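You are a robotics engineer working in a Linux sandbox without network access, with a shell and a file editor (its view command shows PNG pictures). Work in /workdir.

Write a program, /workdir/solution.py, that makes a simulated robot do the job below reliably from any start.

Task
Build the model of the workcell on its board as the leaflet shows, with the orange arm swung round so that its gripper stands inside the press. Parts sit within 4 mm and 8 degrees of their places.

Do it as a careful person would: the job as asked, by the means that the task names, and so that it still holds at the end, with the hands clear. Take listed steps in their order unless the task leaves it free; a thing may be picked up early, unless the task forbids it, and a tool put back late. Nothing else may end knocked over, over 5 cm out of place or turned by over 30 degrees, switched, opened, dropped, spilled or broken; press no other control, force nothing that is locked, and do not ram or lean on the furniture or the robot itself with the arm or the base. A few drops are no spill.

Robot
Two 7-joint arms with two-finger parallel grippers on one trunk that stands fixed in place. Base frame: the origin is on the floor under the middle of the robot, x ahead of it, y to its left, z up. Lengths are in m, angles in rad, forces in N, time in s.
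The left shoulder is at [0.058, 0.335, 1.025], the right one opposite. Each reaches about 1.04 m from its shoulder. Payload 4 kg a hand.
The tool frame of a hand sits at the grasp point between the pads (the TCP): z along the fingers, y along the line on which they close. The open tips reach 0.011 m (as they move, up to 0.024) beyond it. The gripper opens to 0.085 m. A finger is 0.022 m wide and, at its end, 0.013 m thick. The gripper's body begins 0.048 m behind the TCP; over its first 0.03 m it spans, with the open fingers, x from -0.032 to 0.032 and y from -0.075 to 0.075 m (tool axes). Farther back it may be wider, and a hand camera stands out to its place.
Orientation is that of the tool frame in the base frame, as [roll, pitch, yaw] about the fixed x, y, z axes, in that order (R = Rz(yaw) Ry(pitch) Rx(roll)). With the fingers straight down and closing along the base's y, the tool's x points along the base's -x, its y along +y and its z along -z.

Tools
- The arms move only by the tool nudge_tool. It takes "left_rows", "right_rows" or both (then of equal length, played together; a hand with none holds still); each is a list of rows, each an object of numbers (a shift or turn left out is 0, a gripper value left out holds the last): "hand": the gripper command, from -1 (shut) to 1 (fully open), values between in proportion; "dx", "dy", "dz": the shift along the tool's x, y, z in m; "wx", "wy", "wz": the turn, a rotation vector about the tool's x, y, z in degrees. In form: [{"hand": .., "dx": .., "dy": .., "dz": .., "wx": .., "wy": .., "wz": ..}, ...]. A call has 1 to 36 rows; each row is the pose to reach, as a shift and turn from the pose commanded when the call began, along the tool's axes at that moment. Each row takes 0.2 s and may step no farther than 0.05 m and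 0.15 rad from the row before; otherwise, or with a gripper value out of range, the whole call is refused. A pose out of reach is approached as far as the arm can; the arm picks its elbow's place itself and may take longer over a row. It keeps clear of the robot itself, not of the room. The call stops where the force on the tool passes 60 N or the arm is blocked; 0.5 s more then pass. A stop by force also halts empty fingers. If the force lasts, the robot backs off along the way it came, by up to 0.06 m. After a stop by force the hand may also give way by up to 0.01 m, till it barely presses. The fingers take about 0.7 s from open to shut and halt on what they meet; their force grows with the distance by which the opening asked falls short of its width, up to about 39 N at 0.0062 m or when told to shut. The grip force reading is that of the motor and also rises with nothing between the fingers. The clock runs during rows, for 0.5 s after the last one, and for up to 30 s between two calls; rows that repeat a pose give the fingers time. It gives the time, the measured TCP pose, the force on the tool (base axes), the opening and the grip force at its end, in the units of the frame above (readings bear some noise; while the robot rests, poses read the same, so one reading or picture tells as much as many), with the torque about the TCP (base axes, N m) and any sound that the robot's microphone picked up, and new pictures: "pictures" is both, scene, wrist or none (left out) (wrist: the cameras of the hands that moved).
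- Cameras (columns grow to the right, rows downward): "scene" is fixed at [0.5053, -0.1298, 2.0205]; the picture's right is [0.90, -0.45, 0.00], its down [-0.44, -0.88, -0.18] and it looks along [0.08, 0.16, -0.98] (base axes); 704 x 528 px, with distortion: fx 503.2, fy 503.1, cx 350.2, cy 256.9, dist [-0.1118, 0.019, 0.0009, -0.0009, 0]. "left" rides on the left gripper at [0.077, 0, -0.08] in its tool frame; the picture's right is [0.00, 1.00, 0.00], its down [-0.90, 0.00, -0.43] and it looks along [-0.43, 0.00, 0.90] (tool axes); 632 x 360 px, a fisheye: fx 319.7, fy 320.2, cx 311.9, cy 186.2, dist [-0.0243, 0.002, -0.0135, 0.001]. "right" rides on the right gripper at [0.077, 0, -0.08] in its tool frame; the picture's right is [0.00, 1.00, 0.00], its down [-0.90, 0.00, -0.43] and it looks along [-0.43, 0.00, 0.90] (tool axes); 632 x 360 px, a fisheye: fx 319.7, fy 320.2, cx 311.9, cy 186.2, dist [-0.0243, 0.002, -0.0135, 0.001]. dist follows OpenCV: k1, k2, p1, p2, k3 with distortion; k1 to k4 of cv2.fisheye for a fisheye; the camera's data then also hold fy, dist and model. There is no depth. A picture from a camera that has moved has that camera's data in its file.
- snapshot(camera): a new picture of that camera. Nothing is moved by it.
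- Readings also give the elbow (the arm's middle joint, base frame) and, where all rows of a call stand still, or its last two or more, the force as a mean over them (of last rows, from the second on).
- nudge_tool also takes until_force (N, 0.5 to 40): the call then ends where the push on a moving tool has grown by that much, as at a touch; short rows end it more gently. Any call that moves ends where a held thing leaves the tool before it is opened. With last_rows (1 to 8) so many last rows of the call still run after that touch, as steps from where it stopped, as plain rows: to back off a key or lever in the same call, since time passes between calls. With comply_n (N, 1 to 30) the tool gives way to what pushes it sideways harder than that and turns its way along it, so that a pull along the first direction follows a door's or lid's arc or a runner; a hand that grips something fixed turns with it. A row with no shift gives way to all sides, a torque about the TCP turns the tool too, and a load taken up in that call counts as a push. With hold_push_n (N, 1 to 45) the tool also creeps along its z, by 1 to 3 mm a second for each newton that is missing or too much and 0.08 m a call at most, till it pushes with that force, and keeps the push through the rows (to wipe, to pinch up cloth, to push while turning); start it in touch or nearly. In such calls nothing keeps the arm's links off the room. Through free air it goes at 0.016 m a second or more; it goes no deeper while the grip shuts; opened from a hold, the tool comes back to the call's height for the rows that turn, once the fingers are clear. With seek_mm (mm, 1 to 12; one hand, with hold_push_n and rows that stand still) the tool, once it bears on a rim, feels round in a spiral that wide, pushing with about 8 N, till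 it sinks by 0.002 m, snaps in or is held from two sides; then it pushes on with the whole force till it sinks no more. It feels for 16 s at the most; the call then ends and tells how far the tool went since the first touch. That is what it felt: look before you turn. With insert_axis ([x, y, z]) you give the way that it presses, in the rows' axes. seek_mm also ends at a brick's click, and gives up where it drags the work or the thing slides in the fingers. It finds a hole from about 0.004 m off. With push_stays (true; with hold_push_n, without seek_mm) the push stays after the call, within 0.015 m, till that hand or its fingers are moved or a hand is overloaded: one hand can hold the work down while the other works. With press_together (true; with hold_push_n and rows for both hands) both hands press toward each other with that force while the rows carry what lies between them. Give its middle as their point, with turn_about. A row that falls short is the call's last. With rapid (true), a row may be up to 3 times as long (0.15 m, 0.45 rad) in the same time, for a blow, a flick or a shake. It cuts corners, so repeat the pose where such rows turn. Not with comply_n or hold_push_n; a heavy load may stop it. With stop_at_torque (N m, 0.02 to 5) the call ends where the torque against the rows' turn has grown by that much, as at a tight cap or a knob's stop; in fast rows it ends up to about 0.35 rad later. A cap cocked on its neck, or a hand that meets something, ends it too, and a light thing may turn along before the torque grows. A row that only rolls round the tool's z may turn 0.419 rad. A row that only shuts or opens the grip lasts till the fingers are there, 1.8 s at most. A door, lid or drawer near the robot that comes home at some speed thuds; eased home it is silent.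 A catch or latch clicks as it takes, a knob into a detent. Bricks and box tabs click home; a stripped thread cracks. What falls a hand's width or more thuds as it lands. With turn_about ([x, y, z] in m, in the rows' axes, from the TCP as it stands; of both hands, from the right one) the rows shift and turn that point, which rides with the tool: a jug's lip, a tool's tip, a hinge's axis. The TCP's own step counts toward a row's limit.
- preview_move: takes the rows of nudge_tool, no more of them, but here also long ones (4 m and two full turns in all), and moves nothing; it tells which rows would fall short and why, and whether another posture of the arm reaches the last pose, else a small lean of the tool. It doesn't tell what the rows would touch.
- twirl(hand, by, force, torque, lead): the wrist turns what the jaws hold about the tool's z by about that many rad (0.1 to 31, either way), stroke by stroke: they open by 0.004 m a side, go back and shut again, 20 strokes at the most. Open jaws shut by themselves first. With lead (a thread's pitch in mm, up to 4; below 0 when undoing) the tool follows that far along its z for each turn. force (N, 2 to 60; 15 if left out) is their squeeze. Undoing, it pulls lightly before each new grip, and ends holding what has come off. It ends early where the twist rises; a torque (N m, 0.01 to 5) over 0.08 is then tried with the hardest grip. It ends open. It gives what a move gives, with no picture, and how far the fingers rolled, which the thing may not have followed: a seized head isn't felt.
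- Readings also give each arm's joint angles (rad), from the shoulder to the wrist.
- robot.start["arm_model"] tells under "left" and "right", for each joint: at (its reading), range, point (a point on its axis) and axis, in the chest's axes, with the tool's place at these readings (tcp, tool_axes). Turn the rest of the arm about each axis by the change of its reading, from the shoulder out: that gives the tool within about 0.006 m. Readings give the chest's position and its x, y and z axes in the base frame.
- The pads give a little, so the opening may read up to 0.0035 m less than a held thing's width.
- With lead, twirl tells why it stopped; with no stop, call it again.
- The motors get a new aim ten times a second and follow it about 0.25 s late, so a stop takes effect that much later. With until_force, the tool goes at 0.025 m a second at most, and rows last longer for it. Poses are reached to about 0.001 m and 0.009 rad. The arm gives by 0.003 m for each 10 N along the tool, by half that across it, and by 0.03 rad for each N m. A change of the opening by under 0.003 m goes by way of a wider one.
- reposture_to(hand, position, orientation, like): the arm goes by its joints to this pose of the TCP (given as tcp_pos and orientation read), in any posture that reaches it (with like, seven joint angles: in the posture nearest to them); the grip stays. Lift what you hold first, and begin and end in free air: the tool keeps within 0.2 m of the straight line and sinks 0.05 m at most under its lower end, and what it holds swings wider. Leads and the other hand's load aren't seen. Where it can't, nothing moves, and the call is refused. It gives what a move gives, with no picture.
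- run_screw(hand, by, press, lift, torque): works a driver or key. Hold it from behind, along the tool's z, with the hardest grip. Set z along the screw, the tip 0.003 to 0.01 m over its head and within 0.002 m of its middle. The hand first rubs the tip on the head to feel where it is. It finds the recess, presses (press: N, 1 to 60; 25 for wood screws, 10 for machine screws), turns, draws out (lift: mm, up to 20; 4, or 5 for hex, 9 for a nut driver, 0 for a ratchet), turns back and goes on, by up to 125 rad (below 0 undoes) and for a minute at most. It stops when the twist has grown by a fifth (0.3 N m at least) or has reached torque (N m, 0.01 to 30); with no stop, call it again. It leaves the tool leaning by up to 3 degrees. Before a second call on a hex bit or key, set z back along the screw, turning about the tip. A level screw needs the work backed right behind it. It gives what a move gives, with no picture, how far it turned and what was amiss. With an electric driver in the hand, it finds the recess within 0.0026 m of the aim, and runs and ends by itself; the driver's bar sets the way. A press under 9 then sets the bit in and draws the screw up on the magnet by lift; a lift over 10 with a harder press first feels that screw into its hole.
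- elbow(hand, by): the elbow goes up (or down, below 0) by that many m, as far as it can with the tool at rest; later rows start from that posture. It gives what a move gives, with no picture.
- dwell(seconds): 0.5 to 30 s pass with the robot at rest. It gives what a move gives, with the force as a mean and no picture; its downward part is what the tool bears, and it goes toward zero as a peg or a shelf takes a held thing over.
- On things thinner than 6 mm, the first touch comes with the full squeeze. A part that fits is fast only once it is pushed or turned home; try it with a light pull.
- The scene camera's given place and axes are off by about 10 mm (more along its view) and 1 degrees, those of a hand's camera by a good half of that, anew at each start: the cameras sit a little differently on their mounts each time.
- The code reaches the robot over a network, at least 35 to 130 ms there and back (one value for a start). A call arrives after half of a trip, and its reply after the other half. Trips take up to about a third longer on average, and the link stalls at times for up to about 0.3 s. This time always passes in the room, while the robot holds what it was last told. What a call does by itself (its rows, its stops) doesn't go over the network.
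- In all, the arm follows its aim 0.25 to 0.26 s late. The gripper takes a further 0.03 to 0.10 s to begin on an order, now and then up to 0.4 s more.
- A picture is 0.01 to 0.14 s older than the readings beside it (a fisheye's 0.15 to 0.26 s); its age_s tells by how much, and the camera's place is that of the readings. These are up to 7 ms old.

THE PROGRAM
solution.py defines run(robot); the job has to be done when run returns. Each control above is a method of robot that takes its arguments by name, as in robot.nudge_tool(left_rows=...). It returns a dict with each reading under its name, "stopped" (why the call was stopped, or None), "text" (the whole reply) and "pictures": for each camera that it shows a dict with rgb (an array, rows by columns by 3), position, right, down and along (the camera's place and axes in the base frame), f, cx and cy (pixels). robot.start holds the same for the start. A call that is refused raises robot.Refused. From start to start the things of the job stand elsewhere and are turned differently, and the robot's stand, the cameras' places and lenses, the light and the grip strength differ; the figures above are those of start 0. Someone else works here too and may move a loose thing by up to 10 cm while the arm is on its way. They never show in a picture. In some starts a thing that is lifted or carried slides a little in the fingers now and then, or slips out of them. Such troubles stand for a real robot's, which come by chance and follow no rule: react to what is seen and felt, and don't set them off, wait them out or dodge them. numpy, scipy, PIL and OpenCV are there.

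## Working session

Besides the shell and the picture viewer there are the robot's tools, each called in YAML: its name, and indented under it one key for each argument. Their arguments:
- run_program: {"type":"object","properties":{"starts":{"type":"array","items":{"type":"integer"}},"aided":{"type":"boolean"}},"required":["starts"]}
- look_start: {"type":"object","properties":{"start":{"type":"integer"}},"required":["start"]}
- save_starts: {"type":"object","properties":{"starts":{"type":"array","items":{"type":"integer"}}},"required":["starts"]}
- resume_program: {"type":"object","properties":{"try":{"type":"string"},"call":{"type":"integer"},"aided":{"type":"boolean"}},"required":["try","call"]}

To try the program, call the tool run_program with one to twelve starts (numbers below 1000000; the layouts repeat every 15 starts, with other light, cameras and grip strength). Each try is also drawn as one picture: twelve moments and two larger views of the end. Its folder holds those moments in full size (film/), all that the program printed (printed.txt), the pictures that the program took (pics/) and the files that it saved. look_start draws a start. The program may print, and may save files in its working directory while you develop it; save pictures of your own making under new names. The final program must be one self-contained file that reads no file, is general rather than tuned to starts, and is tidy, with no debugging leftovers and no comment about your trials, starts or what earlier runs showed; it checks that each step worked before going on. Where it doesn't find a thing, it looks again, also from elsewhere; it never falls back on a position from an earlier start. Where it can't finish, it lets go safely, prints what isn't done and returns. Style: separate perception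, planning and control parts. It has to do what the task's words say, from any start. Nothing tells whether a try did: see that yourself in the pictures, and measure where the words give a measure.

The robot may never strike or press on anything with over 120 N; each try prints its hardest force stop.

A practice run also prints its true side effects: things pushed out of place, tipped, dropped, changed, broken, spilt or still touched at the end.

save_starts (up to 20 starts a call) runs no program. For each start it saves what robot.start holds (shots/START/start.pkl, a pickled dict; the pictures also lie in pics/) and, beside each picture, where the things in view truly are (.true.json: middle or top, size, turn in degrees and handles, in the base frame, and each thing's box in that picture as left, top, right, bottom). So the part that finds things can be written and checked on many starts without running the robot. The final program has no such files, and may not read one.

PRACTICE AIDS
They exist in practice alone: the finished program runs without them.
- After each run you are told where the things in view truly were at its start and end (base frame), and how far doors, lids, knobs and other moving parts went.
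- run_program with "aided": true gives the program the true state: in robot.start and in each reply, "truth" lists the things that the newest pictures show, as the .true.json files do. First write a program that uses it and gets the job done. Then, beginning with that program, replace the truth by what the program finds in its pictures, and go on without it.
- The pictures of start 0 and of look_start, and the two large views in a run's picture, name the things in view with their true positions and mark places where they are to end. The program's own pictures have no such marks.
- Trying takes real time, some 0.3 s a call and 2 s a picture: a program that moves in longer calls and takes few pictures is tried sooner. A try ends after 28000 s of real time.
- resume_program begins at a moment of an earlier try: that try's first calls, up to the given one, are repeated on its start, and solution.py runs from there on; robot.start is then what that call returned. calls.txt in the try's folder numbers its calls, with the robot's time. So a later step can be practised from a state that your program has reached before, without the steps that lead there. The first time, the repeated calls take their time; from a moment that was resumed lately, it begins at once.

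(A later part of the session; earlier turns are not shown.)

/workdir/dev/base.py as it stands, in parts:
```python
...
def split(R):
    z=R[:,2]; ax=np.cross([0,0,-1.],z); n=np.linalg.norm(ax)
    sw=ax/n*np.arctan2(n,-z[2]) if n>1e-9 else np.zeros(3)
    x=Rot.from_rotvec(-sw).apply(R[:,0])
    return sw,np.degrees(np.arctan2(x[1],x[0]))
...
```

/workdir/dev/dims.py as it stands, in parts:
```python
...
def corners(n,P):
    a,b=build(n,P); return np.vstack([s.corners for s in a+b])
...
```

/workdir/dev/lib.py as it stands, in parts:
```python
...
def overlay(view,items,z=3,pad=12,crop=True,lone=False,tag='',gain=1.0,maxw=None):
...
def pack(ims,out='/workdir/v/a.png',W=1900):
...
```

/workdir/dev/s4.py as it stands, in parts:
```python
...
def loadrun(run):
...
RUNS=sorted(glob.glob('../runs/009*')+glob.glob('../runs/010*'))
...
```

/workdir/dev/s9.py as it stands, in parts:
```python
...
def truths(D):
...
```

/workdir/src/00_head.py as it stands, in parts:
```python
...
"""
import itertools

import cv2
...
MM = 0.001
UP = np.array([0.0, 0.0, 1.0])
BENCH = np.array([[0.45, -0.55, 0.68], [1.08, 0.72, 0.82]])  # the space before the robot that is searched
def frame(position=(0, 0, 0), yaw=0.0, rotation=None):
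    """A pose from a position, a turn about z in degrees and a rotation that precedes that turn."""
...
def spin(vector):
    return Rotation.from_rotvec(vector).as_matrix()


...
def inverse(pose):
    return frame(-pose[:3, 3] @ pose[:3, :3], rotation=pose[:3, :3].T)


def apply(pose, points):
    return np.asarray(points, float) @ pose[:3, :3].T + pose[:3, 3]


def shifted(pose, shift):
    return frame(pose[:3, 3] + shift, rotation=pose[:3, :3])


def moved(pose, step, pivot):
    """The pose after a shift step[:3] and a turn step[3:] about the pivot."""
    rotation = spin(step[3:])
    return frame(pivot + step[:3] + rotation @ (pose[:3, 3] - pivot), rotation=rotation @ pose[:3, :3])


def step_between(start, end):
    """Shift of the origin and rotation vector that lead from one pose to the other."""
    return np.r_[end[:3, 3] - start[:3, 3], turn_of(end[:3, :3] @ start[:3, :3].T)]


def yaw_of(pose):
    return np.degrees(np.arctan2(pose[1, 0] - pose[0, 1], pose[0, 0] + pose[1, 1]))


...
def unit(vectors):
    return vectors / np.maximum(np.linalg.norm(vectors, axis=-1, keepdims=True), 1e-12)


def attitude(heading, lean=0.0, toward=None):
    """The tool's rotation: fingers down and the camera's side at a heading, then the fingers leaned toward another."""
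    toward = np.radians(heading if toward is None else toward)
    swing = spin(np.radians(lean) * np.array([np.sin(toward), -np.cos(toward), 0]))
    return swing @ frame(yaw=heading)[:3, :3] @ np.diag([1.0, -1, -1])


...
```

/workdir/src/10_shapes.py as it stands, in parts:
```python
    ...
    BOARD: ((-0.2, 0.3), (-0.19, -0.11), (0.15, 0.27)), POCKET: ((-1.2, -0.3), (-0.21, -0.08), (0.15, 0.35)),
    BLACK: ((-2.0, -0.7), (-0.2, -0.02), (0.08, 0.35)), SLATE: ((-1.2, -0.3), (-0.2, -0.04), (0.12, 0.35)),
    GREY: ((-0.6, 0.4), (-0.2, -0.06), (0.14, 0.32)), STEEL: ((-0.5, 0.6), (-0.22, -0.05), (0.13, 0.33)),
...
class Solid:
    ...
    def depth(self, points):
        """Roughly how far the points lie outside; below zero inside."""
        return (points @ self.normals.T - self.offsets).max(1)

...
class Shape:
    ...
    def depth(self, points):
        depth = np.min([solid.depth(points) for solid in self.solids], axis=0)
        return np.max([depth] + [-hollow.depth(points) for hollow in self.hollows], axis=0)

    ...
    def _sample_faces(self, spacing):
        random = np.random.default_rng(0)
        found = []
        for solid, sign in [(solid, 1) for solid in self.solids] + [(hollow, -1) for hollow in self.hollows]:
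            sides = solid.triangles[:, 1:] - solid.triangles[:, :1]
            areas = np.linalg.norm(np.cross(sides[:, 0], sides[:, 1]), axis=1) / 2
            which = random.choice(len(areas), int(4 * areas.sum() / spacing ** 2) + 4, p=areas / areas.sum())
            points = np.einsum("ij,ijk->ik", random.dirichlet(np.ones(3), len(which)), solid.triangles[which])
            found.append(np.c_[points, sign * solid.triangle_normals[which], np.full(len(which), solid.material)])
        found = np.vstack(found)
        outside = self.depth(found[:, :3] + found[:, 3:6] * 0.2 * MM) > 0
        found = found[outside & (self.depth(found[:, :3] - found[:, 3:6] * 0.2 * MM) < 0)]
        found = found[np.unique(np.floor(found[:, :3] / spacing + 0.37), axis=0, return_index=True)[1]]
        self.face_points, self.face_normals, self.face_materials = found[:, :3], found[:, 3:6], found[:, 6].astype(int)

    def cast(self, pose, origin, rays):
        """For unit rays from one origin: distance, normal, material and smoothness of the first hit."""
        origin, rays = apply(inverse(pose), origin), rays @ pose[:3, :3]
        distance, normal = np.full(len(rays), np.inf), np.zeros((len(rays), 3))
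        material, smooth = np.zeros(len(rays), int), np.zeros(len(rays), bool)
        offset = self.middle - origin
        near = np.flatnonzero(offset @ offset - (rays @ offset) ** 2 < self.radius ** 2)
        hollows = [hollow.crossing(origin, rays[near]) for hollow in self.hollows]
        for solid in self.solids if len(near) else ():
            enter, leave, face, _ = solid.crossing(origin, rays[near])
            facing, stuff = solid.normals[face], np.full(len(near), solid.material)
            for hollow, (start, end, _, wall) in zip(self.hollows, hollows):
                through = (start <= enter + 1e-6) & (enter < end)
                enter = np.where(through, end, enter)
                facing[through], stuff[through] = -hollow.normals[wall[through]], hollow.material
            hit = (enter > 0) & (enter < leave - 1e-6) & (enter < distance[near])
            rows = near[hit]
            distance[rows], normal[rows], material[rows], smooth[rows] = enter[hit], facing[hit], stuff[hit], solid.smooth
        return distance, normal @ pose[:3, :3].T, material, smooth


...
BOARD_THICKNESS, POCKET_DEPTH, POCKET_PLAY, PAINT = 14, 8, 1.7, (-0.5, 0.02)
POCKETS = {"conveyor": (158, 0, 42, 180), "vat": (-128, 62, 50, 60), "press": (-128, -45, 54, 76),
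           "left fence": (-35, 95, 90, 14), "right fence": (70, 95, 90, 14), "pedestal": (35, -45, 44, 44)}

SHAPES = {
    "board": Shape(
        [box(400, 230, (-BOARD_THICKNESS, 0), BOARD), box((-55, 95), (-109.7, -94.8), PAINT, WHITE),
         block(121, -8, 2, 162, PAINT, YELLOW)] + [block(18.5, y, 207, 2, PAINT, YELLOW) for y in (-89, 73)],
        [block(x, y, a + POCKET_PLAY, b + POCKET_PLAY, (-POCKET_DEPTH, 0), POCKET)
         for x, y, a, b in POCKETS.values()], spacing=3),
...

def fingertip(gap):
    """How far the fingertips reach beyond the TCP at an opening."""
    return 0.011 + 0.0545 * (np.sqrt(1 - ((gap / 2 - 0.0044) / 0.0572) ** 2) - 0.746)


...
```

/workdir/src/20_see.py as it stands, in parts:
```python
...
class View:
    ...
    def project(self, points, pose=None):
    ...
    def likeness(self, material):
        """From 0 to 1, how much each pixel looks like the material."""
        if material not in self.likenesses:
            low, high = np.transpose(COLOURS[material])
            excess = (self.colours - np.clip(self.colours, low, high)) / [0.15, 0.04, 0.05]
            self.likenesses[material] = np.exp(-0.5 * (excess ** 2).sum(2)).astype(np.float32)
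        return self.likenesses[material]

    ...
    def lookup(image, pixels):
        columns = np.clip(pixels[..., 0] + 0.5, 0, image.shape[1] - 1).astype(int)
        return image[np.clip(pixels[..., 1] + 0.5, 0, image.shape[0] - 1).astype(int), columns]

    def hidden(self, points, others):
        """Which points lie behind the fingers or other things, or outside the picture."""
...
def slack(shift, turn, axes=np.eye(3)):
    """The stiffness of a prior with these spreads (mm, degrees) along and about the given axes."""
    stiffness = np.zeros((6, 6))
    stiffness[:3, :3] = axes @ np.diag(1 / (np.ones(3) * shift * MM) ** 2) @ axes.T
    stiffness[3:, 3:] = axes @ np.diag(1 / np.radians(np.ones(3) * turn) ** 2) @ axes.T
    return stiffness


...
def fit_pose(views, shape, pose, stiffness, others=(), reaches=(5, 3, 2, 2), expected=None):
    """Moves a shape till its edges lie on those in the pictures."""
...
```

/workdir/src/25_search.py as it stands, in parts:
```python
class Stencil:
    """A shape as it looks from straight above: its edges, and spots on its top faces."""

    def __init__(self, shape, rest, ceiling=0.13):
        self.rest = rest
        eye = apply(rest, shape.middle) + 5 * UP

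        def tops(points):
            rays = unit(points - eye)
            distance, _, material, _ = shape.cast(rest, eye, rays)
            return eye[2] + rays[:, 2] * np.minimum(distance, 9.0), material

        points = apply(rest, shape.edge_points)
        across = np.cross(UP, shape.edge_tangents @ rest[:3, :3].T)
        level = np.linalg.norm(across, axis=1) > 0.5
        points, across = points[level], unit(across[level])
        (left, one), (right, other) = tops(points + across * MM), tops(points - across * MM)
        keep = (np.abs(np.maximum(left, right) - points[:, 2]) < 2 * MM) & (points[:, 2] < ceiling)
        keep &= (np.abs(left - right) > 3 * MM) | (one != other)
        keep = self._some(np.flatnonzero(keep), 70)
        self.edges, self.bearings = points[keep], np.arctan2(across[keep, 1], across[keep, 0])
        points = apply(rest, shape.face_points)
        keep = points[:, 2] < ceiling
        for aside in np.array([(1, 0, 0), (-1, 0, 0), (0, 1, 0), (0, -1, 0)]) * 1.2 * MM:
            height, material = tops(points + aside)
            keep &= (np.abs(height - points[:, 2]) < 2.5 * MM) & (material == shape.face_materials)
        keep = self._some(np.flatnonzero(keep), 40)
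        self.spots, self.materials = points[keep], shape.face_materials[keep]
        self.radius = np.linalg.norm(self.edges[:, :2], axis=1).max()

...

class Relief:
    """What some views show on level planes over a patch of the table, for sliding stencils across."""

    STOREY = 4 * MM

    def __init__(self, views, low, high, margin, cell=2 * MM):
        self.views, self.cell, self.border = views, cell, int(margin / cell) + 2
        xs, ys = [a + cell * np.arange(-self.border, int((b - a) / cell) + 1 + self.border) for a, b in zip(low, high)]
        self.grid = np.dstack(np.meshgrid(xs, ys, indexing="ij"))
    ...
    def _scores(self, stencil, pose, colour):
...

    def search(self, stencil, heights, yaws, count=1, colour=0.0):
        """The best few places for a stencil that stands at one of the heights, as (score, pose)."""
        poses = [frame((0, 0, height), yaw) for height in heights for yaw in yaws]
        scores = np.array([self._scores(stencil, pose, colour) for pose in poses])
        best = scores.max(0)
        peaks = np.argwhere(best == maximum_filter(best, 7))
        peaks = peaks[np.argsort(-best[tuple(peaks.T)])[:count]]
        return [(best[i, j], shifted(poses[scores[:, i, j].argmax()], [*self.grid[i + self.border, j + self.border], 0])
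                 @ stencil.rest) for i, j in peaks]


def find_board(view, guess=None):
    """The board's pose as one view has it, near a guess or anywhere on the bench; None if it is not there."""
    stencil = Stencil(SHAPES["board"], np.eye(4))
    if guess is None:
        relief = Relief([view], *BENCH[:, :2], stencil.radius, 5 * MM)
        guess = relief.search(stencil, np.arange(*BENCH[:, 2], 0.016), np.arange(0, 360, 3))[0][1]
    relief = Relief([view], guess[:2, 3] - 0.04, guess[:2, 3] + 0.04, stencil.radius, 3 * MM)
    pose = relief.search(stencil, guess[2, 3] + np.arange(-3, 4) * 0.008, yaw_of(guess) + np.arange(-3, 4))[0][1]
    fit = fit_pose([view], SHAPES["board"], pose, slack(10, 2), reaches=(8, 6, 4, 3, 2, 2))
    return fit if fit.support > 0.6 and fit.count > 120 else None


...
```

```bash
cd /workdir && mkdir -p old && cp src/*.py old/ && python - <<'E'
s=open('src/00_head.py').read()
i=s.index('def attitude(')
s=s[:i]+'''def attitude(heading, swing=(0, 0, 0)):
    """The tool's rotation: fingers down, swung by a rotation vector, and the camera's side turned to a heading."""
    return frame(yaw=heading)[:3, :3] @ spin(swing) @ np.diag([1.0, -1, -1])


def leaning(heading, lean):
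    """The attitude with the fingers leaned toward the camera's side."""
    return attitude(heading, (0, -np.radians(lean), 0))


def heading_and_swing(pose):
    """Undoes attitude."""
    axis = np.cross(-UP, pose[:3, 2])
    swing = unit(axis) * np.arctan2(np.linalg.norm(axis), -pose[2, 2])
    side = spin(-swing) @ pose[:3, 0]
    heading = np.degrees(np.arctan2(side[1], side[0]))
    return heading, swing @ frame(yaw=heading)[:3, :3]


'''
s=s.replace('import itertools\n','import functools\nimport itertools\nfrom dataclasses import dataclass\n')
s=s.replace('''def step_between(''','''def turned(pose, degrees, pivot):
    """The pose after a turn about the upright through the pivot."""
    return moved(pose, np.r_[0, 0, 0, np.radians(degrees) * UP], pivot)


def step_between(''')
open('src/00_head.py','w').write(s)

s=open('src/10_shapes.py').read()
s=s.replace('SLATE: ((-1.2, -0.3)','SLATE: ((-1.2, 0.0)')
i=s.index('def fingertip(')
s=s[:i]+'''@dataclass
class Joint:
    """How a part is fitted: on which other part, where (mm), and how deep it goes in or on (mm)."""
    kind: str
    base: str
    place: tuple
    depth: float


# The parts in the order of the leaflet's steps.
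JOINTS = {
    **{name: Joint(name.split()[-1], "board", (*POCKETS[name][:2], -POCKET_DEPTH), POCKET_DEPTH)
       for name in ("conveyor", "press", "vat", "right fence", "left fence", "pedestal")},
    "arm": Joint("arm", "pedestal", (0, 0, 21), 21.5),
    "forearm": Joint("forearm", "arm", (-15, 0, 57.6), 17.1),
    "gripper": Joint("gripper", "forearm", (-93, 0, 4.2), 12.6),
    "crown": Joint("crown", "press", (0, 0, 112), 9),
    "cabinet": Joint("cabinet", "crown", (0, 0, 12.6), 7)}

# The turn about z, in degrees, after which a kind of thing is the same again.
PERIODS = {"conveyor": 180, "vat": 180, "press": 180, "fence": 180, "pedestal": 90, "arm": 360, "forearm": 360,
           "gripper": 360, "crown": 180, "cabinet": 180, "leaflet": 360}


def kind_of(name):
    return name.split()[-1]


def shape_of(name):
    return SHAPES[kind_of(name)]


'''+s[i:]
s=s.replace('''    kind: str
    base: str''','''    base: str''').replace('Joint(name.split()[-1], "board"','Joint("board"')
for n in ('arm','forearm','gripper','crown','cabinet'): s=s.replace(f'"{n}": Joint("{n}", ',f'"{n}": Joint(')
s=s.replace('''    def cast(self, pose, origin, rays):''','''    def rests(self):
        """The poses in which the shape can lie on a level surface at the origin, upright first."""
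        centre = self.face_points.mean(0)
        hull = ConvexHull(self.corners)
        rests = [np.eye(4)]
        for plane in np.unique(hull.equations.round(5), axis=0):
            down = plane[:3]
            feet = self.corners[self.corners @ down + plane[3] > -0.3 * MM]
            rotation = Rotation.align_vectors([-UP], [down])[0].as_matrix()
            foot = ConvexHull((feet - centre) @ rotation[:2].T)
            steady = -foot.equations[:, 2].max() > -0.2 * (centre @ down + plane[3])
            if steady and all(rest[2, :3] @ down > -0.98 for rest in rests):
                rests.append(frame(np.r_[-rotation[:2] @ centre, -plane[3]], rotation=rotation))
        return rests

    def cast(self, pose, origin, rays):''')
open('src/10_shapes.py','w').write(s.rstrip('\n')+'\n\n\n')

s=open('src/20_see.py').read()
s+='''

def colour_share(views, shape, pose, others=()):
    """How well the pictures show the shape's colours where it would be, from 0 to 1."""
    some = slice(None, None, 1 + len(shape.face_points) // 1000)
    points, normals = apply(pose, shape.face_points[some]), shape.face_normals[some] @ pose[:3, :3].T
    values = [np.zeros(1)]
    for view in views:
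        eye = view.pose[:3, 3]
        rays = unit(points - eye)
        seen = np.flatnonzero((normals * rays).sum(1) < -0.25)
        seen = seen[shape.cast(pose, eye, rays[seen])[0] > np.linalg.norm(points[seen] - eye, axis=1) - MM]
        seen = seen[~view.hidden(points[seen], others)]
        pixels, materials = view.project(points[seen]), shape.face_materials[some][seen]
        values += [view.lookup(view.likeness(material), pixels[materials == material]) for material in set(materials)]
    return np.concatenate(values).mean()
'''
open('src/20_see.py','w').write(s)

s=open('src/25_search.py').read()
a=s.index('    def search(self'); b=s.index('def find_board')
s=s[:a]+'''    def search(self, stencil, heights, yaws, colour=0.0):
        """Yields (score, pose) for a stencil that stands at one of the heights, the best place first."""
        poses = [frame((0, 0, height), yaw) for height in heights for yaw in yaws]
        scores = np.array([self._scores(stencil, pose, colour) for pose in poses])
        best = scores.max(0)
        peaks = np.argwhere(best == maximum_filter(best, 7))
        for i, j in peaks[np.argsort(-best[tuple(peaks.T)])[:100]]:
            place = [*self.grid[i + self.border, j + self.border], 0]
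            yield best[i, j], shifted(poses[scores[:, i, j].argmax()], place) @ stencil.rest


'''+s[b:]
s=s.replace("guess = relief.search(stencil, np.arange(*BENCH[:, 2], 0.016), np.arange(0, 360, 3))[0][1]","_, guess = next(relief.search(stencil, np.arange(*BENCH[:, 2], 0.016), np.arange(0, 360, 3)))")
s=s.replace("pose = relief.search(stencil, guess[2, 3] + np.arange(-3, 4) * 0.008, yaw_of(guess) + np.arange(-3, 4))[0][1]","_, pose = next(relief.search(stencil, guess[2, 3] + np.arange(-3, 4) * 0.008, yaw_of(guess) + np.arange(-3, 4)))")
s=s.replace('''    stencil = Stencil(SHAPES["board"], np.eye(4))
''','''    stencil = stencils("board")[0]
''')
s=s.replace('''class Relief:''','''@functools.cache
def stencils(kind):
    """One stencil for each way in which a kind of thing can lie, upright first."""
    shape = SHAPES[kind]
    return [Stencil(shape, rest) for rest in ([np.eye(4)] if kind in ("board", "leaflet") else shape.rests())]


class Relief:''')
open('src/25_search.py','w').write(s)
E
cat > src/28_scene.py <<'E'


class Scene:
    """What is known of the bench: the poses of the board and of the things that have been found."""

    def __init__(self, board):
        self.poses, self.fitted = {"board": board}, set()
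        self.table = board[2, 3] - BOARD_THICKNESS * MM

    def things(self, *left_out):
        """Shapes and poses of the things that can hide others."""
        return [(shape_of(name), pose) for name, pose in self.poses.items() if name not in ("board", *left_out)]

    def goal(self, name):
        """Where a part belongs. The orange arm and what it carries point from the pedestal to the press."""
        joint, yaw = JOINTS[name], yaw_of(self.poses["board"])
        if name in ("arm", "forearm", "gripper"):
            away = self.poses["pedestal"][:2, 3] - self.poses["press"][:2, 3]
            yaw = np.degrees(np.arctan2(away[1], away[0]))
        elif joint.base != "board":
            yaw = yaw_of(self.poses[joint.base])
        return frame(apply(self.poses[joint.base], np.array(joint.place) * MM), yaw)

    def on_board(self, points):
        board = SHAPES["board"]
        return (np.abs(apply(inverse(self.poses["board"]), points)[..., :2]) < board.high[:2]).all(-1)

    def _has_room(self, name, pose):
        """Whether a thing could be there: on the board or beside it, and not inside another thing."""
        points = apply(pose, shape_of(name).face_points[::5])
        feet = points[points[:, 2] < points[:, 2].min() + 5 * MM]
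        if abs(self.on_board(feet).mean() - (feet[:, 2].min() > self.table + 4 * MM)) > 0.45:
            return False
        if "leaflet" in self.poses and name != "leaflet":
            local, leaflet = apply(inverse(self.poses["leaflet"]), feet.mean(0)), SHAPES["leaflet"]
            if abs(local[0]) < leaflet.high[0] and local[1] > leaflet.low[1]:
                return False
        return all((shape.depth(apply(inverse(other), points)) < 2 * MM).mean() < 0.2
                   for shape, other in self.things(name)
                   if np.linalg.norm(apply(other, shape.middle) - points.mean(0)) < shape.radius + 0.1)

    def find(self, name, relief, fallen=False):
        """Searches a patch for a thing that stands on the table, or else that lies anyhow on table or board."""
        kind, shape, others = kind_of(name), shape_of(name), self.things(name)
        guesses = []
        for number, stencil in enumerate(stencils(kind)[:None if fallen else 1]):
            yaws = np.arange(0, 360 if number else PERIODS[kind], np.clip(np.degrees(4 * MM / stencil.radius), 3, 10))
            for level in [self.table] + [self.poses["board"][2, 3]] * fallen:
                found = relief.search(stencil, [level], yaws, colour=0.7)
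                guesses += itertools.islice((guess for guess in found if self._has_room(name, guess[1])), 3)
        best, best_merit = None, 0.5
        for _, pose in sorted(guesses, key=lambda guess: -guess[0])[:10]:
            middle = apply(pose, shape.middle)
            views = sorted(relief.views, key=lambda view: np.linalg.norm(view.pose[:2, 3] - middle[:2]))[:5]
            stiffness = slack([4, 4, 3], [4, 4, 6]) if fallen else slack([4, 4, 0.3], [0.05, 0.05, 6])
            fit = fit_pose(views, shape, pose, stiffness, others, (4, 3, 2, 2))
            merit = fit.support * min(1, 0.3 + colour_share(views, shape, fit.pose, others)) * min(1, fit.count / 100)
            if merit > best_merit:
                best, best_merit = fit.pose, merit
        if best is not None:
            self.poses[name] = best
        return best is not None

    def find_all(self, views):
        """Searches the whole bench for the things that are still missing. Gives the names of those not found."""
        if "leaflet" not in self.poses:
            self.find("leaflet", Relief(views, BENCH[0, :2], BENCH[1, :2] + [0.1, 0], 0.25, 4 * MM))
        relief = Relief(views, *BENCH[:, :2], 0.11)
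        missing = [name for name in JOINTS if name not in self.poses and not self.find(name, relief)]
        fences = ["right fence", "left fence"]
        if all(name in self.poses and name not in self.fitted for name in fences):
            self.poses.update(zip(fences, sorted((self.poses[name] for name in fences), key=lambda pose: pose[1, 3])))
        return missing

    def steady(self, view, load=()):
        """Corrects a view's pose by where it shows the board."""
        board = self.poses["board"]
        fit = fit_pose([view], SHAPES["board"], board, slack(1.5, 0.2), self.things() + list(load), (6, 4, 2, 2))
        if fit.support > 0.45 and fit.count > 60:
            view.pose = board @ inverse(fit.pose) @ view.pose

    def refit(self, name, view, stiffness, reaches, load=()):
        return fit_pose([view], shape_of(name), self.poses[name], stiffness, self.things(name) + list(load), reaches)

    def gone(self, view, load=()):
        """The loose parts that the view should show well, but does not."""
        names = []
        for name in set(self.poses) & set(JOINTS) - self.fitted:
            points = apply(self.poses[name], shape_of(name).face_points[::20])
            others = self.things(name) + list(load)
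            if np.linalg.norm(points.mean(0) - view.pose[:3, 3]) < 0.35 and view.hidden(points, others).mean() < 0.4:
                fit = self.refit(name, view, slack([2, 2, 0.5], [0.1, 0.1, 2]), (5, 3, 2), load)
                colour = colour_share([view], shape_of(name), fit.pose, others)
                if fit.count > 20 and fit.support < 0.4 and colour < 0.3:
                    names.append(name)
        return names


class Load:
    """A part between the fingers, kept as its pose in the frame of the hand's camera."""

    def __init__(self, name, view, expected, others):
        self.name, self.shape = name, shape_of(name)
        along = unit(np.cross(UP, view.tool[:3, 1]))
        fits = [fit_pose([view], self.shape, shifted(expected, along * shift * MM), slack([3, 3, 0.7], [0.2, 0.2, 2]),
                         others, (10, 6, 4, 3, 2, 2)) for shift in (0, -4, 4, -8, 8)]
        best = max(fits, key=lambda fit: fit.support)
        best = fits[0] if fits[0].support > best.support - 0.05 else best
        self.place, self.support = inverse(view.pose) @ best.pose, best.support

    def seen_from(self, camera):
        return camera @ self.place

    def follow(self, view):
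        """Takes note if the part has slid or turned between the pads. False if it is not there any more."""
        pose, axes = self.seen_from(view.pose), view.tool[:3, :3]
        kept = fit_pose([view], self.shape, pose, slack(0.15, 0.1), reaches=(2, 2))
        if kept.support > self.support - 0.1:
            return True
        starts = [moved(pose, np.r_[-UP * drop * MM, axes[:, 1] * np.radians(turn)], view.tool[:3, 3])
                  for drop in (0, 5, 10) for turn in (0, -6, 6, -14, 14)]
        slid = max((fit_pose([view], self.shape, start, slack([3, 0.3, 3], [0.3, 4, 0.3], axes),
                             reaches=(10, 6, 4, 3, 2, 2)) for start in starts), key=lambda fit: fit.support)
        if slid.support > kept.support + 0.1:
            self.place, self.support = inverse(view.pose) @ slid.pose, slid.support
        return max(kept.support, slid.support) > 0.35
E
cd dev && cat > p3.py <<'E'
from s9 import *
for n in PERIODS:
    if n!='leaflet': print(n,[ (r[2,:3].round(2).tolist()) for r in SHAPES[n].rests()])
for r in RUNS:
    D=loadrun(r); V=views(D); T=truths(D); t=T.pop('leaflet'); T.pop('others',0); T['leaflet']=('leaflet',frame([*t['centre'][:2],0.74],t['yaw']))
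    t0=time.time(); S=Scene(D['B']); miss=S.find_all(V); out=[]
    for n,P in S.poses.items():
        if n=='board': continue
        k=kind_of(n); Q=T['fenceL' if n=='left fence' else k][1]; m=SHAPES[k].middle; out.append(f"{n[:7]} {np.linalg.norm(apply(Q,m)-apply(P,m))*1e3:.1f}/{abs((yaw_of(Q)-yaw_of(P)+PERIODS[k]/2)%PERIODS[k]-PERIODS[k]/2):.1f}")
    print(r[-10:],f'{time.time()-t0:.0f}s',miss,' '.join(out),[g for v in V for g in S.gone(v)],flush=True)
E
python p3.py
```

```text
conveyor [[0.0, 0.0, 1.0], [1.0, 0.0, 0.0], [0.0, 1.0, 0.01], [-0.0, 0.0, -1.0], [0.0, -1.0, 0.01], [-1.0, 0.0, -0.0]]
vat [[0.0, 0.0, 1.0], [1.0, 0.0, 0.0], [0.0, 1.0, 0.0], [0.0, -1.0, 0.0], [-1.0, 0.0, 0.0]]
press [[0.0, 0.0, 1.0], [1.0, 0.0, -0.03], [0.0, 1.0, -0.03], [-0.0, 0.0, -1.0], [0.0, -1.0, -0.03], [-1.0, 0.0, -0.03]]
fence [[0.0, 0.0, 1.0], [0.0, 1.0, -0.05], [0.0, -1.0, -0.05]]
pedestal [[0.0, 0.0, 1.0], [1.0, 0.0, 0.0], [0.78, 0.0, -0.62], [0.0, 1.0, 0.0], [0.0, 0.78, -0.62], [0.0, -0.78, -0.62], [0.0, -1.0, 0.0], [-0.78, 0.0, -0.62], [-1.0, 0.0, 0.0]]
arm [[0.0, 0.0, 1.0], [1.0, 0.0, 0.09], [0.0, 0.96, -0.27], [0.0, -0.96, -0.27], [-0.9, 0.0, -0.44]]
forearm [[0.0, 0.0, 1.0], [0.01, 1.0, -0.01], [0.01, -1.0, -0.01], [-0.0, 0.0, -1.0]]
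gripper [[0.0, 0.0, 1.0], [0.05, 0.01, -1.0], [0.0, 1.0, 0.0], [0.0, -1.0, 0.0]]
crown [[0.0, 0.0, 1.0], [1.0, 0.0, 0.0], [0.0, 1.0, 0.0], [-0.0, 0.0, -1.0], [0.0, -1.0, 0.0], [-1.0, 0.0, 0.0]]
cabinet [[0.0, 0.0, 1.0], [1.0, 0.0, 0.0], [0.0, 1.0, 0.0], [-0.0, 0.0, -1.0], [0.0, -1.0, 0.0], [-1.0, 0.0, 0.0]]Traceback (most recent call last):
  File "/workdir/dev/p3.py", line 6, in <module>
    t0=time.time(); S=Scene(D['B']); miss=S.find_all(V); out=[]
                                          ~~~~~~~~~~^^^
  File "/workdir/src/28_scene.py", line 69, in find_all
    missing = [name for name in JOINTS if name not in self.poses and not self.find(name, relief)]
                                                                         ~~~~~~~~~^^^^^^^^^^^^^^
  File "/workdir/src/28_scene.py", line 46, in find
    for number, stencil in enumerate(stencils(kind)[:None if fallen else 1]):
                                     ~~~~~~~~^^^^^^
  File "/workdir/src/25_search.py", line 42, in stencils
    return [Stencil(shape, rest) for rest in ([np.eye(4)] if kind in ("board", "leaflet") else shape.rests())]
            ~~~~~~~^^^^^^^^^^^^^
  File "/workdir/src/25_search.py", line 31, in __init__
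    self.radius = np.linalg.norm(self.edges[:, :2], axis=1).max()
                  ~~~~~~~~~~~~~~~~~~~~~~~~~~~~~~~~~~~~~~~~~~~~~^^
    return umr_maximum(a, axis, None, out, keepdims, initial, where)
ValueError: zero-size array to reduction operation maximum which has no identity
```

```bash
cd /workdir && python - <<'E'
s=open('src/25_search.py').read()
s=s.replace('def __init__(self, shape, rest, ceiling=0.13):','def __init__(self, shape, rest, ceiling=np.inf):')
s=s.replace('''    shape = SHAPES[kind]
    return [Stencil(shape, rest) for rest in ([np.eye(4)] if kind in ("board", "leaflet") else shape.rests())]
''','''    if kind in ("board", "leaflet"):
        return [Stencil(SHAPES[kind], np.eye(4), ceiling=0.13)]
    return [Stencil(SHAPES[kind], rest) for rest in SHAPES[kind].rests()]
''')
open('src/25_search.py','w').write(s)
E
cd dev && python p3.py | tail -9
```

```text
009_start0 32s [] leaflet 29.4/1.0 conveyo 0.9/0.2 press 0.8/0.4 vat 0.5/0.5 right f 1.4/0.1 left fe 0.2/0.0 pedesta 0.9/0.7 arm 0.9/0.8 forearm 1.3/0.3 gripper 0.9/0.4 crown 0.8/0.1 cabinet 0.6/0.4 []
009_start1 31s ['left fence'] leaflet 6.7/0.9 conveyo 0.5/0.2 press 0.8/0.0 vat 2.1/0.0 right f 1.3/1.1 pedesta 1.2/0.5 arm 0.9/0.3 forearm 0.6/0.1 gripper 0.2/0.2 crown 2.1/0.7 cabinet 0.6/0.1 []
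009_start3 32s [] leaflet 7.8/0.3 conveyo 1.6/0.2 press 0.6/0.8 vat 0.6/0.6 right f 2.4/4.0 left fe 0.9/0.2 pedesta 1.0/0.3 arm 0.6/0.5 forearm 0.8/0.4 gripper 0.3/0.2 crown 1.5/0.1 cabinet 1.2/0.4 []
010_start4 31s [] leaflet 6.0/0.2 conveyo 1.5/0.0 press 1.2/0.4 vat 1.9/0.0 right f 0.7/0.1 left fe 1.4/0.4 pedesta 1.4/1.1 arm 1.3/0.8 forearm 1.2/0.4 gripper 0.8/0.6 crown 1.8/0.5 cabinet 1.4/0.9 []
010_start5 29s [] leaflet 2.3/0.3 conveyo 1.1/0.1 press 1.2/0.2 vat 0.8/0.3 right f 0.9/0.3 left fe 0.7/0.3 pedesta 0.8/0.4 arm 0.7/3.0 forearm 0.7/0.1 gripper 1.0/1.0 crown 1.1/0.1 cabinet 0.8/0.1 []
010_start6 43s [] leaflet 3.0/0.4 conveyo 1.4/0.3 press 1.7/0.3 vat 1.0/0.6 right f 1.8/0.1 left fe 1.2/1.9 pedesta 1.3/0.6 arm 1.0/1.7 forearm 1.5/0.1 gripper 1.3/0.4 crown 1.3/0.6 cabinet 0.6/0.2 []
010_start7 40s [] leaflet 6.0/0.1 conveyo 0.3/0.2 press 1.1/0.6 vat 1.1/0.2 right f 1.1/1.6 left fe 0.8/0.0 pedesta 1.5/0.9 arm 0.4/0.2 forearm 0.6/0.0 gripper 0.7/0.2 crown 0.8/0.3 cabinet 0.7/0.2 []
010_start8 39s [] leaflet 3.7/0.3 conveyo 1.8/1.2 press 1.6/1.3 vat 2.2/0.3 right f 2.8/0.2 left fe 1.8/0.1 pedesta 1.6/0.1 arm 0.4/0.4 forearm 1.1/0.4 gripper 1.2/0.2 crown 1.1/0.5 cabinet 1.7/0.6 []
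010_start9 39s ['left fence'] leaflet 99.8/0.4 conveyo 1.8/0.1 press 1.4/0.2 vat 1.4/1.1 right f 429.2/24.7 pedesta 2.0/0.4 arm 1.0/1.5 forearm 0.9/0.2 gripper 1.4/0.6 crown 1.4/0.8 cabinet 1.8/0.2 []
```

```bash
cd /workdir/dev && cat > p4.py <<'E'
from s9 import *
ims=[]
for r in (RUNS[0],RUNS[1],RUNS[8]):
    D=loadrun(r); V=views(D); T=truths(D); t=T.pop('leaflet'); T.pop('others',0); T['leaflet']=('leaflet',frame([*t['centre'][:2],0.74],t['yaw']))
    S=Scene(D['B']); S.find('leaflet',Relief(V,BENCH[0,:2],BENCH[1,:2]+[.1,0],.25,4*MM)); print(r,T['leaflet'][1][:2,3],S.poses['leaflet'][:2,3])
    for k in ('fence','fenceL'):
        P=T[k][1]; near=sorted(V,key=lambda v:np.linalg.norm(v.pose[:2,3]-P[:2,3]))[:5]
        f=fit_pose(near,SHAPES['fence'],P,slack([4,4,.3],[.05,.05,6]),[],(4,3,2,2)); print(k,P[:2,3],yaw_of(P),S._has_room('left fence',P),f.support,f.count,colour_share(near,SHAPES['fence'],f.pose))
        print('   ',[(round(g.support,2),g.count) for g in [fit_pose([v],SHAPES['fence'],P,slack([2,2,.3],[.05,.05,2]),[],(4,3,2,2)) for v in near]])
    for k in (3,9,10): ims.append(overlay(V[k],[(SHAPES['leaflet'],S.poses['leaflet']),(SHAPES['fence'],T['fence'][1]),(SHAPES['fence'],T['fenceL'][1])],z=1,crop=False,lone=True))
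pack(ims,W=1910)
E
python p4.py
```

```text
../runs/009_start0 [1.07 0.17] [1.07 0.2 ]
fence [ 0.83 -0.2 ] -78.0 True 0.9035087719298246 456 0.8597712797978562
    [(np.float64(0.97), 78), (np.float64(0.0), 0), (np.float64(0.0), 0), (np.float64(1.0), 174), (np.float64(0.88), 200)]
fenceL [0.85 0.43] -97.0 True 0.9778869778869779 407 0.7721398213091896
    [(np.float64(0.99), 134), (np.float64(0.0), 0), (np.float64(1.0), 64), (np.float64(0.0), 0), (np.float64(0.75), 209)]
../runs/009_start1 [1.05 0.09] [1.05 0.08]
fence [ 0.9  -0.12] -75.0 True 0.7182044887780549 401 0.7488950034024621
    [(np.float64(0.93), 84), (np.float64(0.0), 0), (np.float64(0.0), 0), (np.float64(0.73), 192), (np.float64(0.66), 131)]
fenceL [0.87 0.43] -93.0 True 0.6683673469387755 392 0.813223524296269
    [(np.float64(0.77), 133), (np.float64(0.0), 0), (np.float64(0.0), 1), (np.float64(0.0), 0), (np.float64(0.73), 342)]
../runs/010_start9 [1.03 0.15] [1.04 0.05]
fence [ 0.97 -0.14] -117.0 False 0.7936507936507936 378 0.8557338592506757
    [(np.float64(0.79), 260), (np.float64(0.0), 0), (np.float64(1.0), 121), (np.float64(0.0), 0), (np.float64(0.0), 0)]
fenceL [0.88 0.28] -93.0 True 0.8404017857142857 1792 0.8042401945747616
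    [(np.float64(0.94), 127), (np.float64(0.82), 467), (np.float64(0.94), 254), (np.float64(0.75), 560), (np.float64(0.75), 385)]
```

View /workdir/v/a.png

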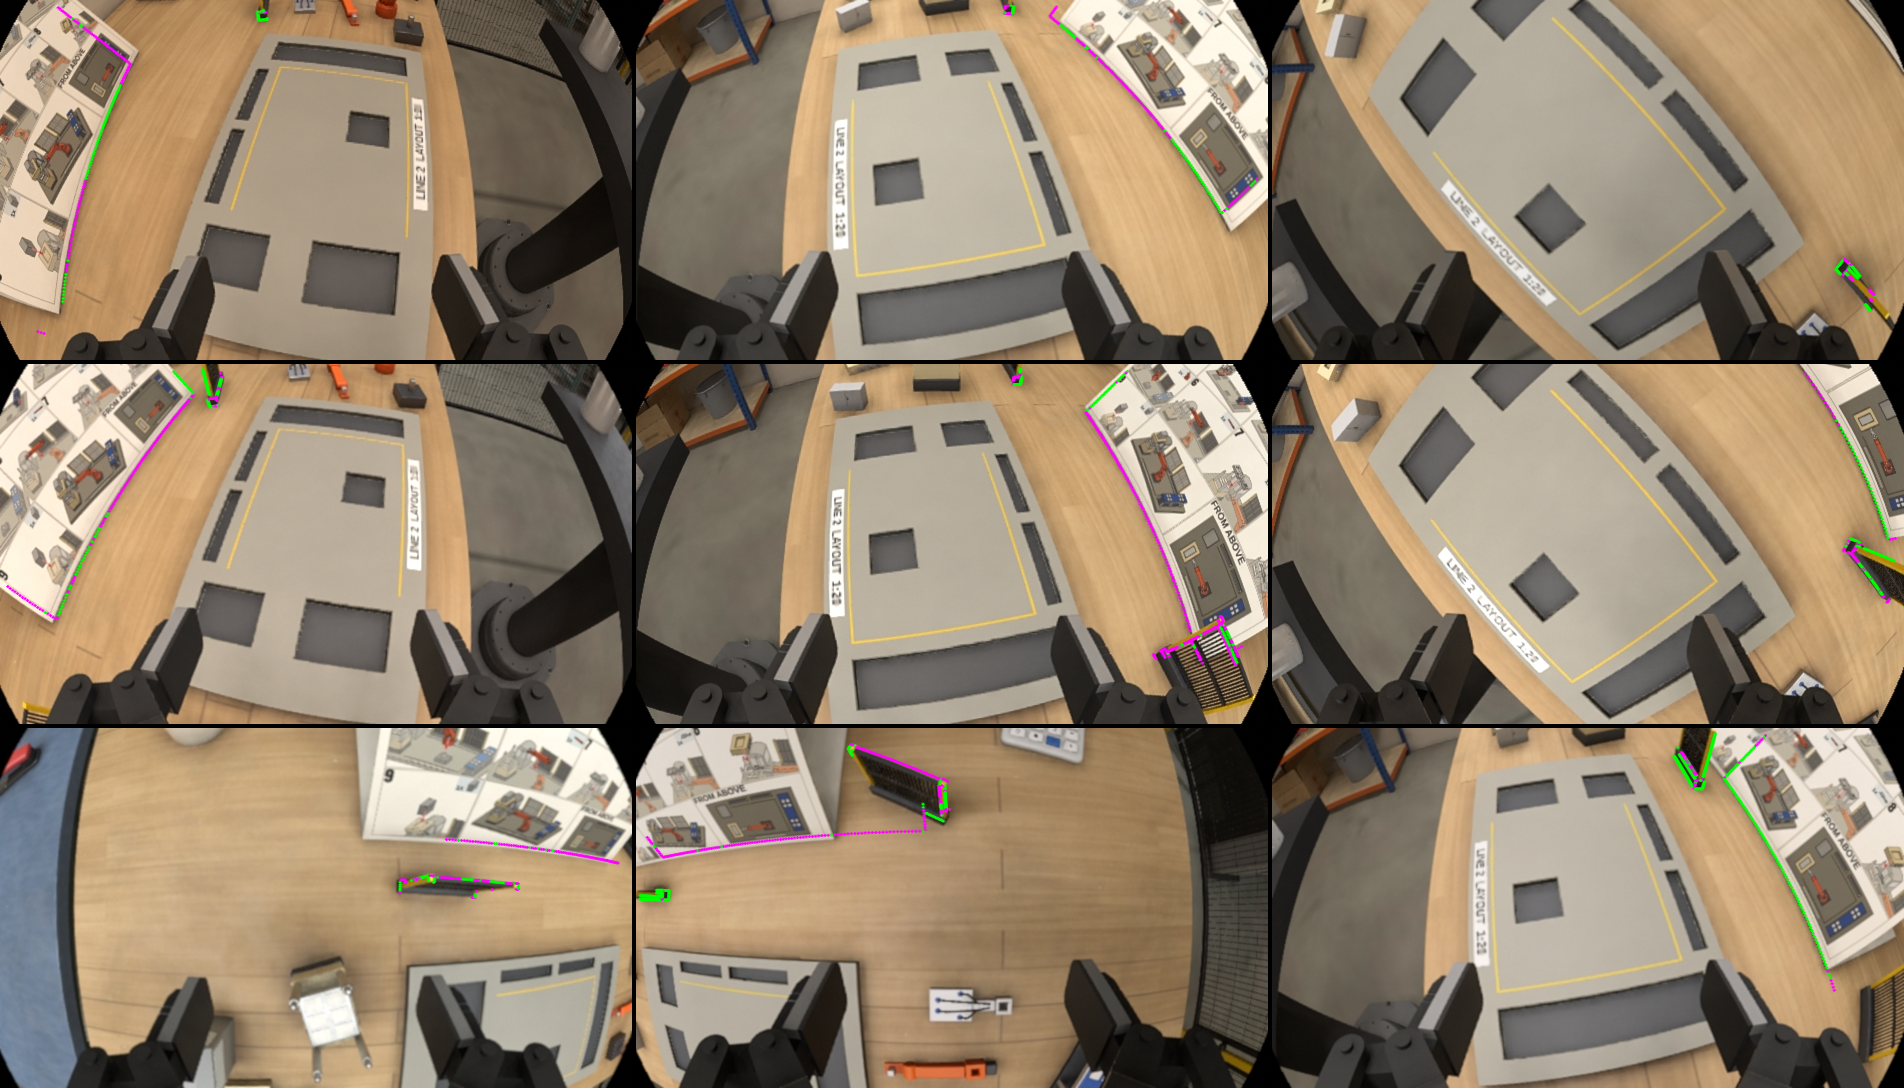

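```bash
cd /workdir && python - <<'E'
s=open('src/28_scene.py').read()
a=s.index('        best, best_merit = None'); b=s.index('    def find_all')
s=s[:a]+'''        found = []
        for score, pose in sorted(guesses, key=lambda guess: -guess[0])[:10]:
            points = apply(pose, shape.corners)
            views = sorted(relief.views, key=lambda view: np.linalg.norm(view.pose[:3, 3] - points.mean(0))
                           + view.hidden(points, ()).mean())[:4]
            stiffness = slack([4, 4, 3], [4, 4, 6]) if fallen else slack([4, 4, 0.3], [0.05, 0.05, 6])
            fit = fit_pose(views, shape, pose, stiffness, others, (4, 3, 2, 2))
            merit = fit.support * min(1, 0.3 + colour_share(views, shape, fit.pose, others)) * min(1, fit.count / 100)
            if merit > (0.3 if kind == "leaflet" else 0.5):
                found.append((score + merit * (kind != "leaflet"), fit.pose))
        if found:
            self.poses[name] = max(found, key=lambda entry: entry[0])[1]
        return bool(found)

'''+s[b:]
open('src/28_scene.py','w').write(s)
E
cd dev && sed -i 's/^for r in RUNS:/for r in RUNS[int(sys.argv[1])::2]:/; /^for n in PERIODS/,+1d' p3.py && (OMP_NUM_THREADS=1 python p3.py 0 > /tmp/a & OMP_NUM_THREADS=1 python p3.py 1 > /tmp/b; wait; cat /tmp/a /tmp/b)
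```

```text
009_start0 35s [] leaflet 12.5/0.0 conveyo 0.9/0.2 press 0.9/0.5 vat 0.5/0.5 right f 2.0/0.3 left fe 0.6/0.1 pedesta 0.8/0.5 arm 0.8/0.6 forearm 1.2/0.3 gripper 0.8/0.3 crown 0.7/0.1 cabinet 0.1/0.2 []
009_start3 32s [] leaflet 6.2/0.5 conveyo 1.6/0.2 press 0.5/0.8 vat 0.6/0.8 right f 3.9/2.0 left fe 1.0/0.2 pedesta 1.6/0.1 arm 0.6/0.3 forearm 0.8/0.3 gripper 0.3/0.1 crown 1.4/0.1 cabinet 0.7/0.3 []
010_start5 31s [] leaflet 1.0/0.5 conveyo 1.1/0.1 press 1.0/0.6 vat 0.6/0.3 right f 1.0/0.1 left fe 1.5/0.2 pedesta 0.7/0.4 arm 0.8/2.4 forearm 0.6/0.0 gripper 0.9/0.8 crown 0.7/0.0 cabinet 1.0/0.3 []
010_start7 33s [] leaflet 5.6/0.3 conveyo 0.2/0.2 press 1.7/0.0 vat 1.2/0.3 right f 1.3/0.6 left fe 0.9/0.5 pedesta 0.7/1.0 arm 0.4/0.0 forearm 0.7/0.2 gripper 0.9/0.3 crown 0.6/0.3 cabinet 0.7/1.0 []
010_start9 36s [] leaflet 4.6/1.2 conveyo 1.5/0.0 press 0.8/0.6 vat 1.4/0.7 right f 2.1/2.3 left fe 1.8/0.9 pedesta 1.4/0.2 arm 0.9/1.0 forearm 0.6/0.2 gripper 1.4/0.6 crown 1.2/0.7 cabinet 1.8/0.2 []
009_start1 36s ['left fence'] leaflet 10.4/0.3 conveyo 0.5/0.2 press 1.0/0.2 vat 2.0/0.1 right f 1.3/1.1 pedesta 1.6/0.3 arm 0.9/0.5 forearm 0.6/0.1 gripper 0.3/0.2 crown 0.8/0.6 cabinet 0.8/0.2 []
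010_start4 35s [] leaflet 6.8/0.4 conveyo 1.0/0.0 press 0.7/0.5 vat 2.2/0.6 right f 0.7/0.1 left fe 1.4/0.2 pedesta 0.9/0.1 arm 1.1/0.9 forearm 1.0/0.3 gripper 0.6/0.5 crown 1.8/0.2 cabinet 1.2/1.2 []
010_start6 31s [] leaflet 2.8/0.4 conveyo 1.2/0.3 press 2.0/0.2 vat 1.2/0.8 right f 1.7/0.0 left fe 1.3/0.4 pedesta 1.7/0.7 arm 1.5/0.1 forearm 1.5/0.3 gripper 1.6/0.4 crown 1.3/0.6 cabinet 0.7/0.2 []
010_start8 32s [] leaflet 3.7/0.3 conveyo 2.1/1.5 press 0.6/0.3 vat 1.2/1.8 right f 0.8/0.2 left fe 2.3/0.2 pedesta 1.5/1.0 arm 0.1/0.7 forearm 0.7/0.3 gripper 0.9/0.1 crown 1.2/0.3 cabinet 0.6/0.6 []
```

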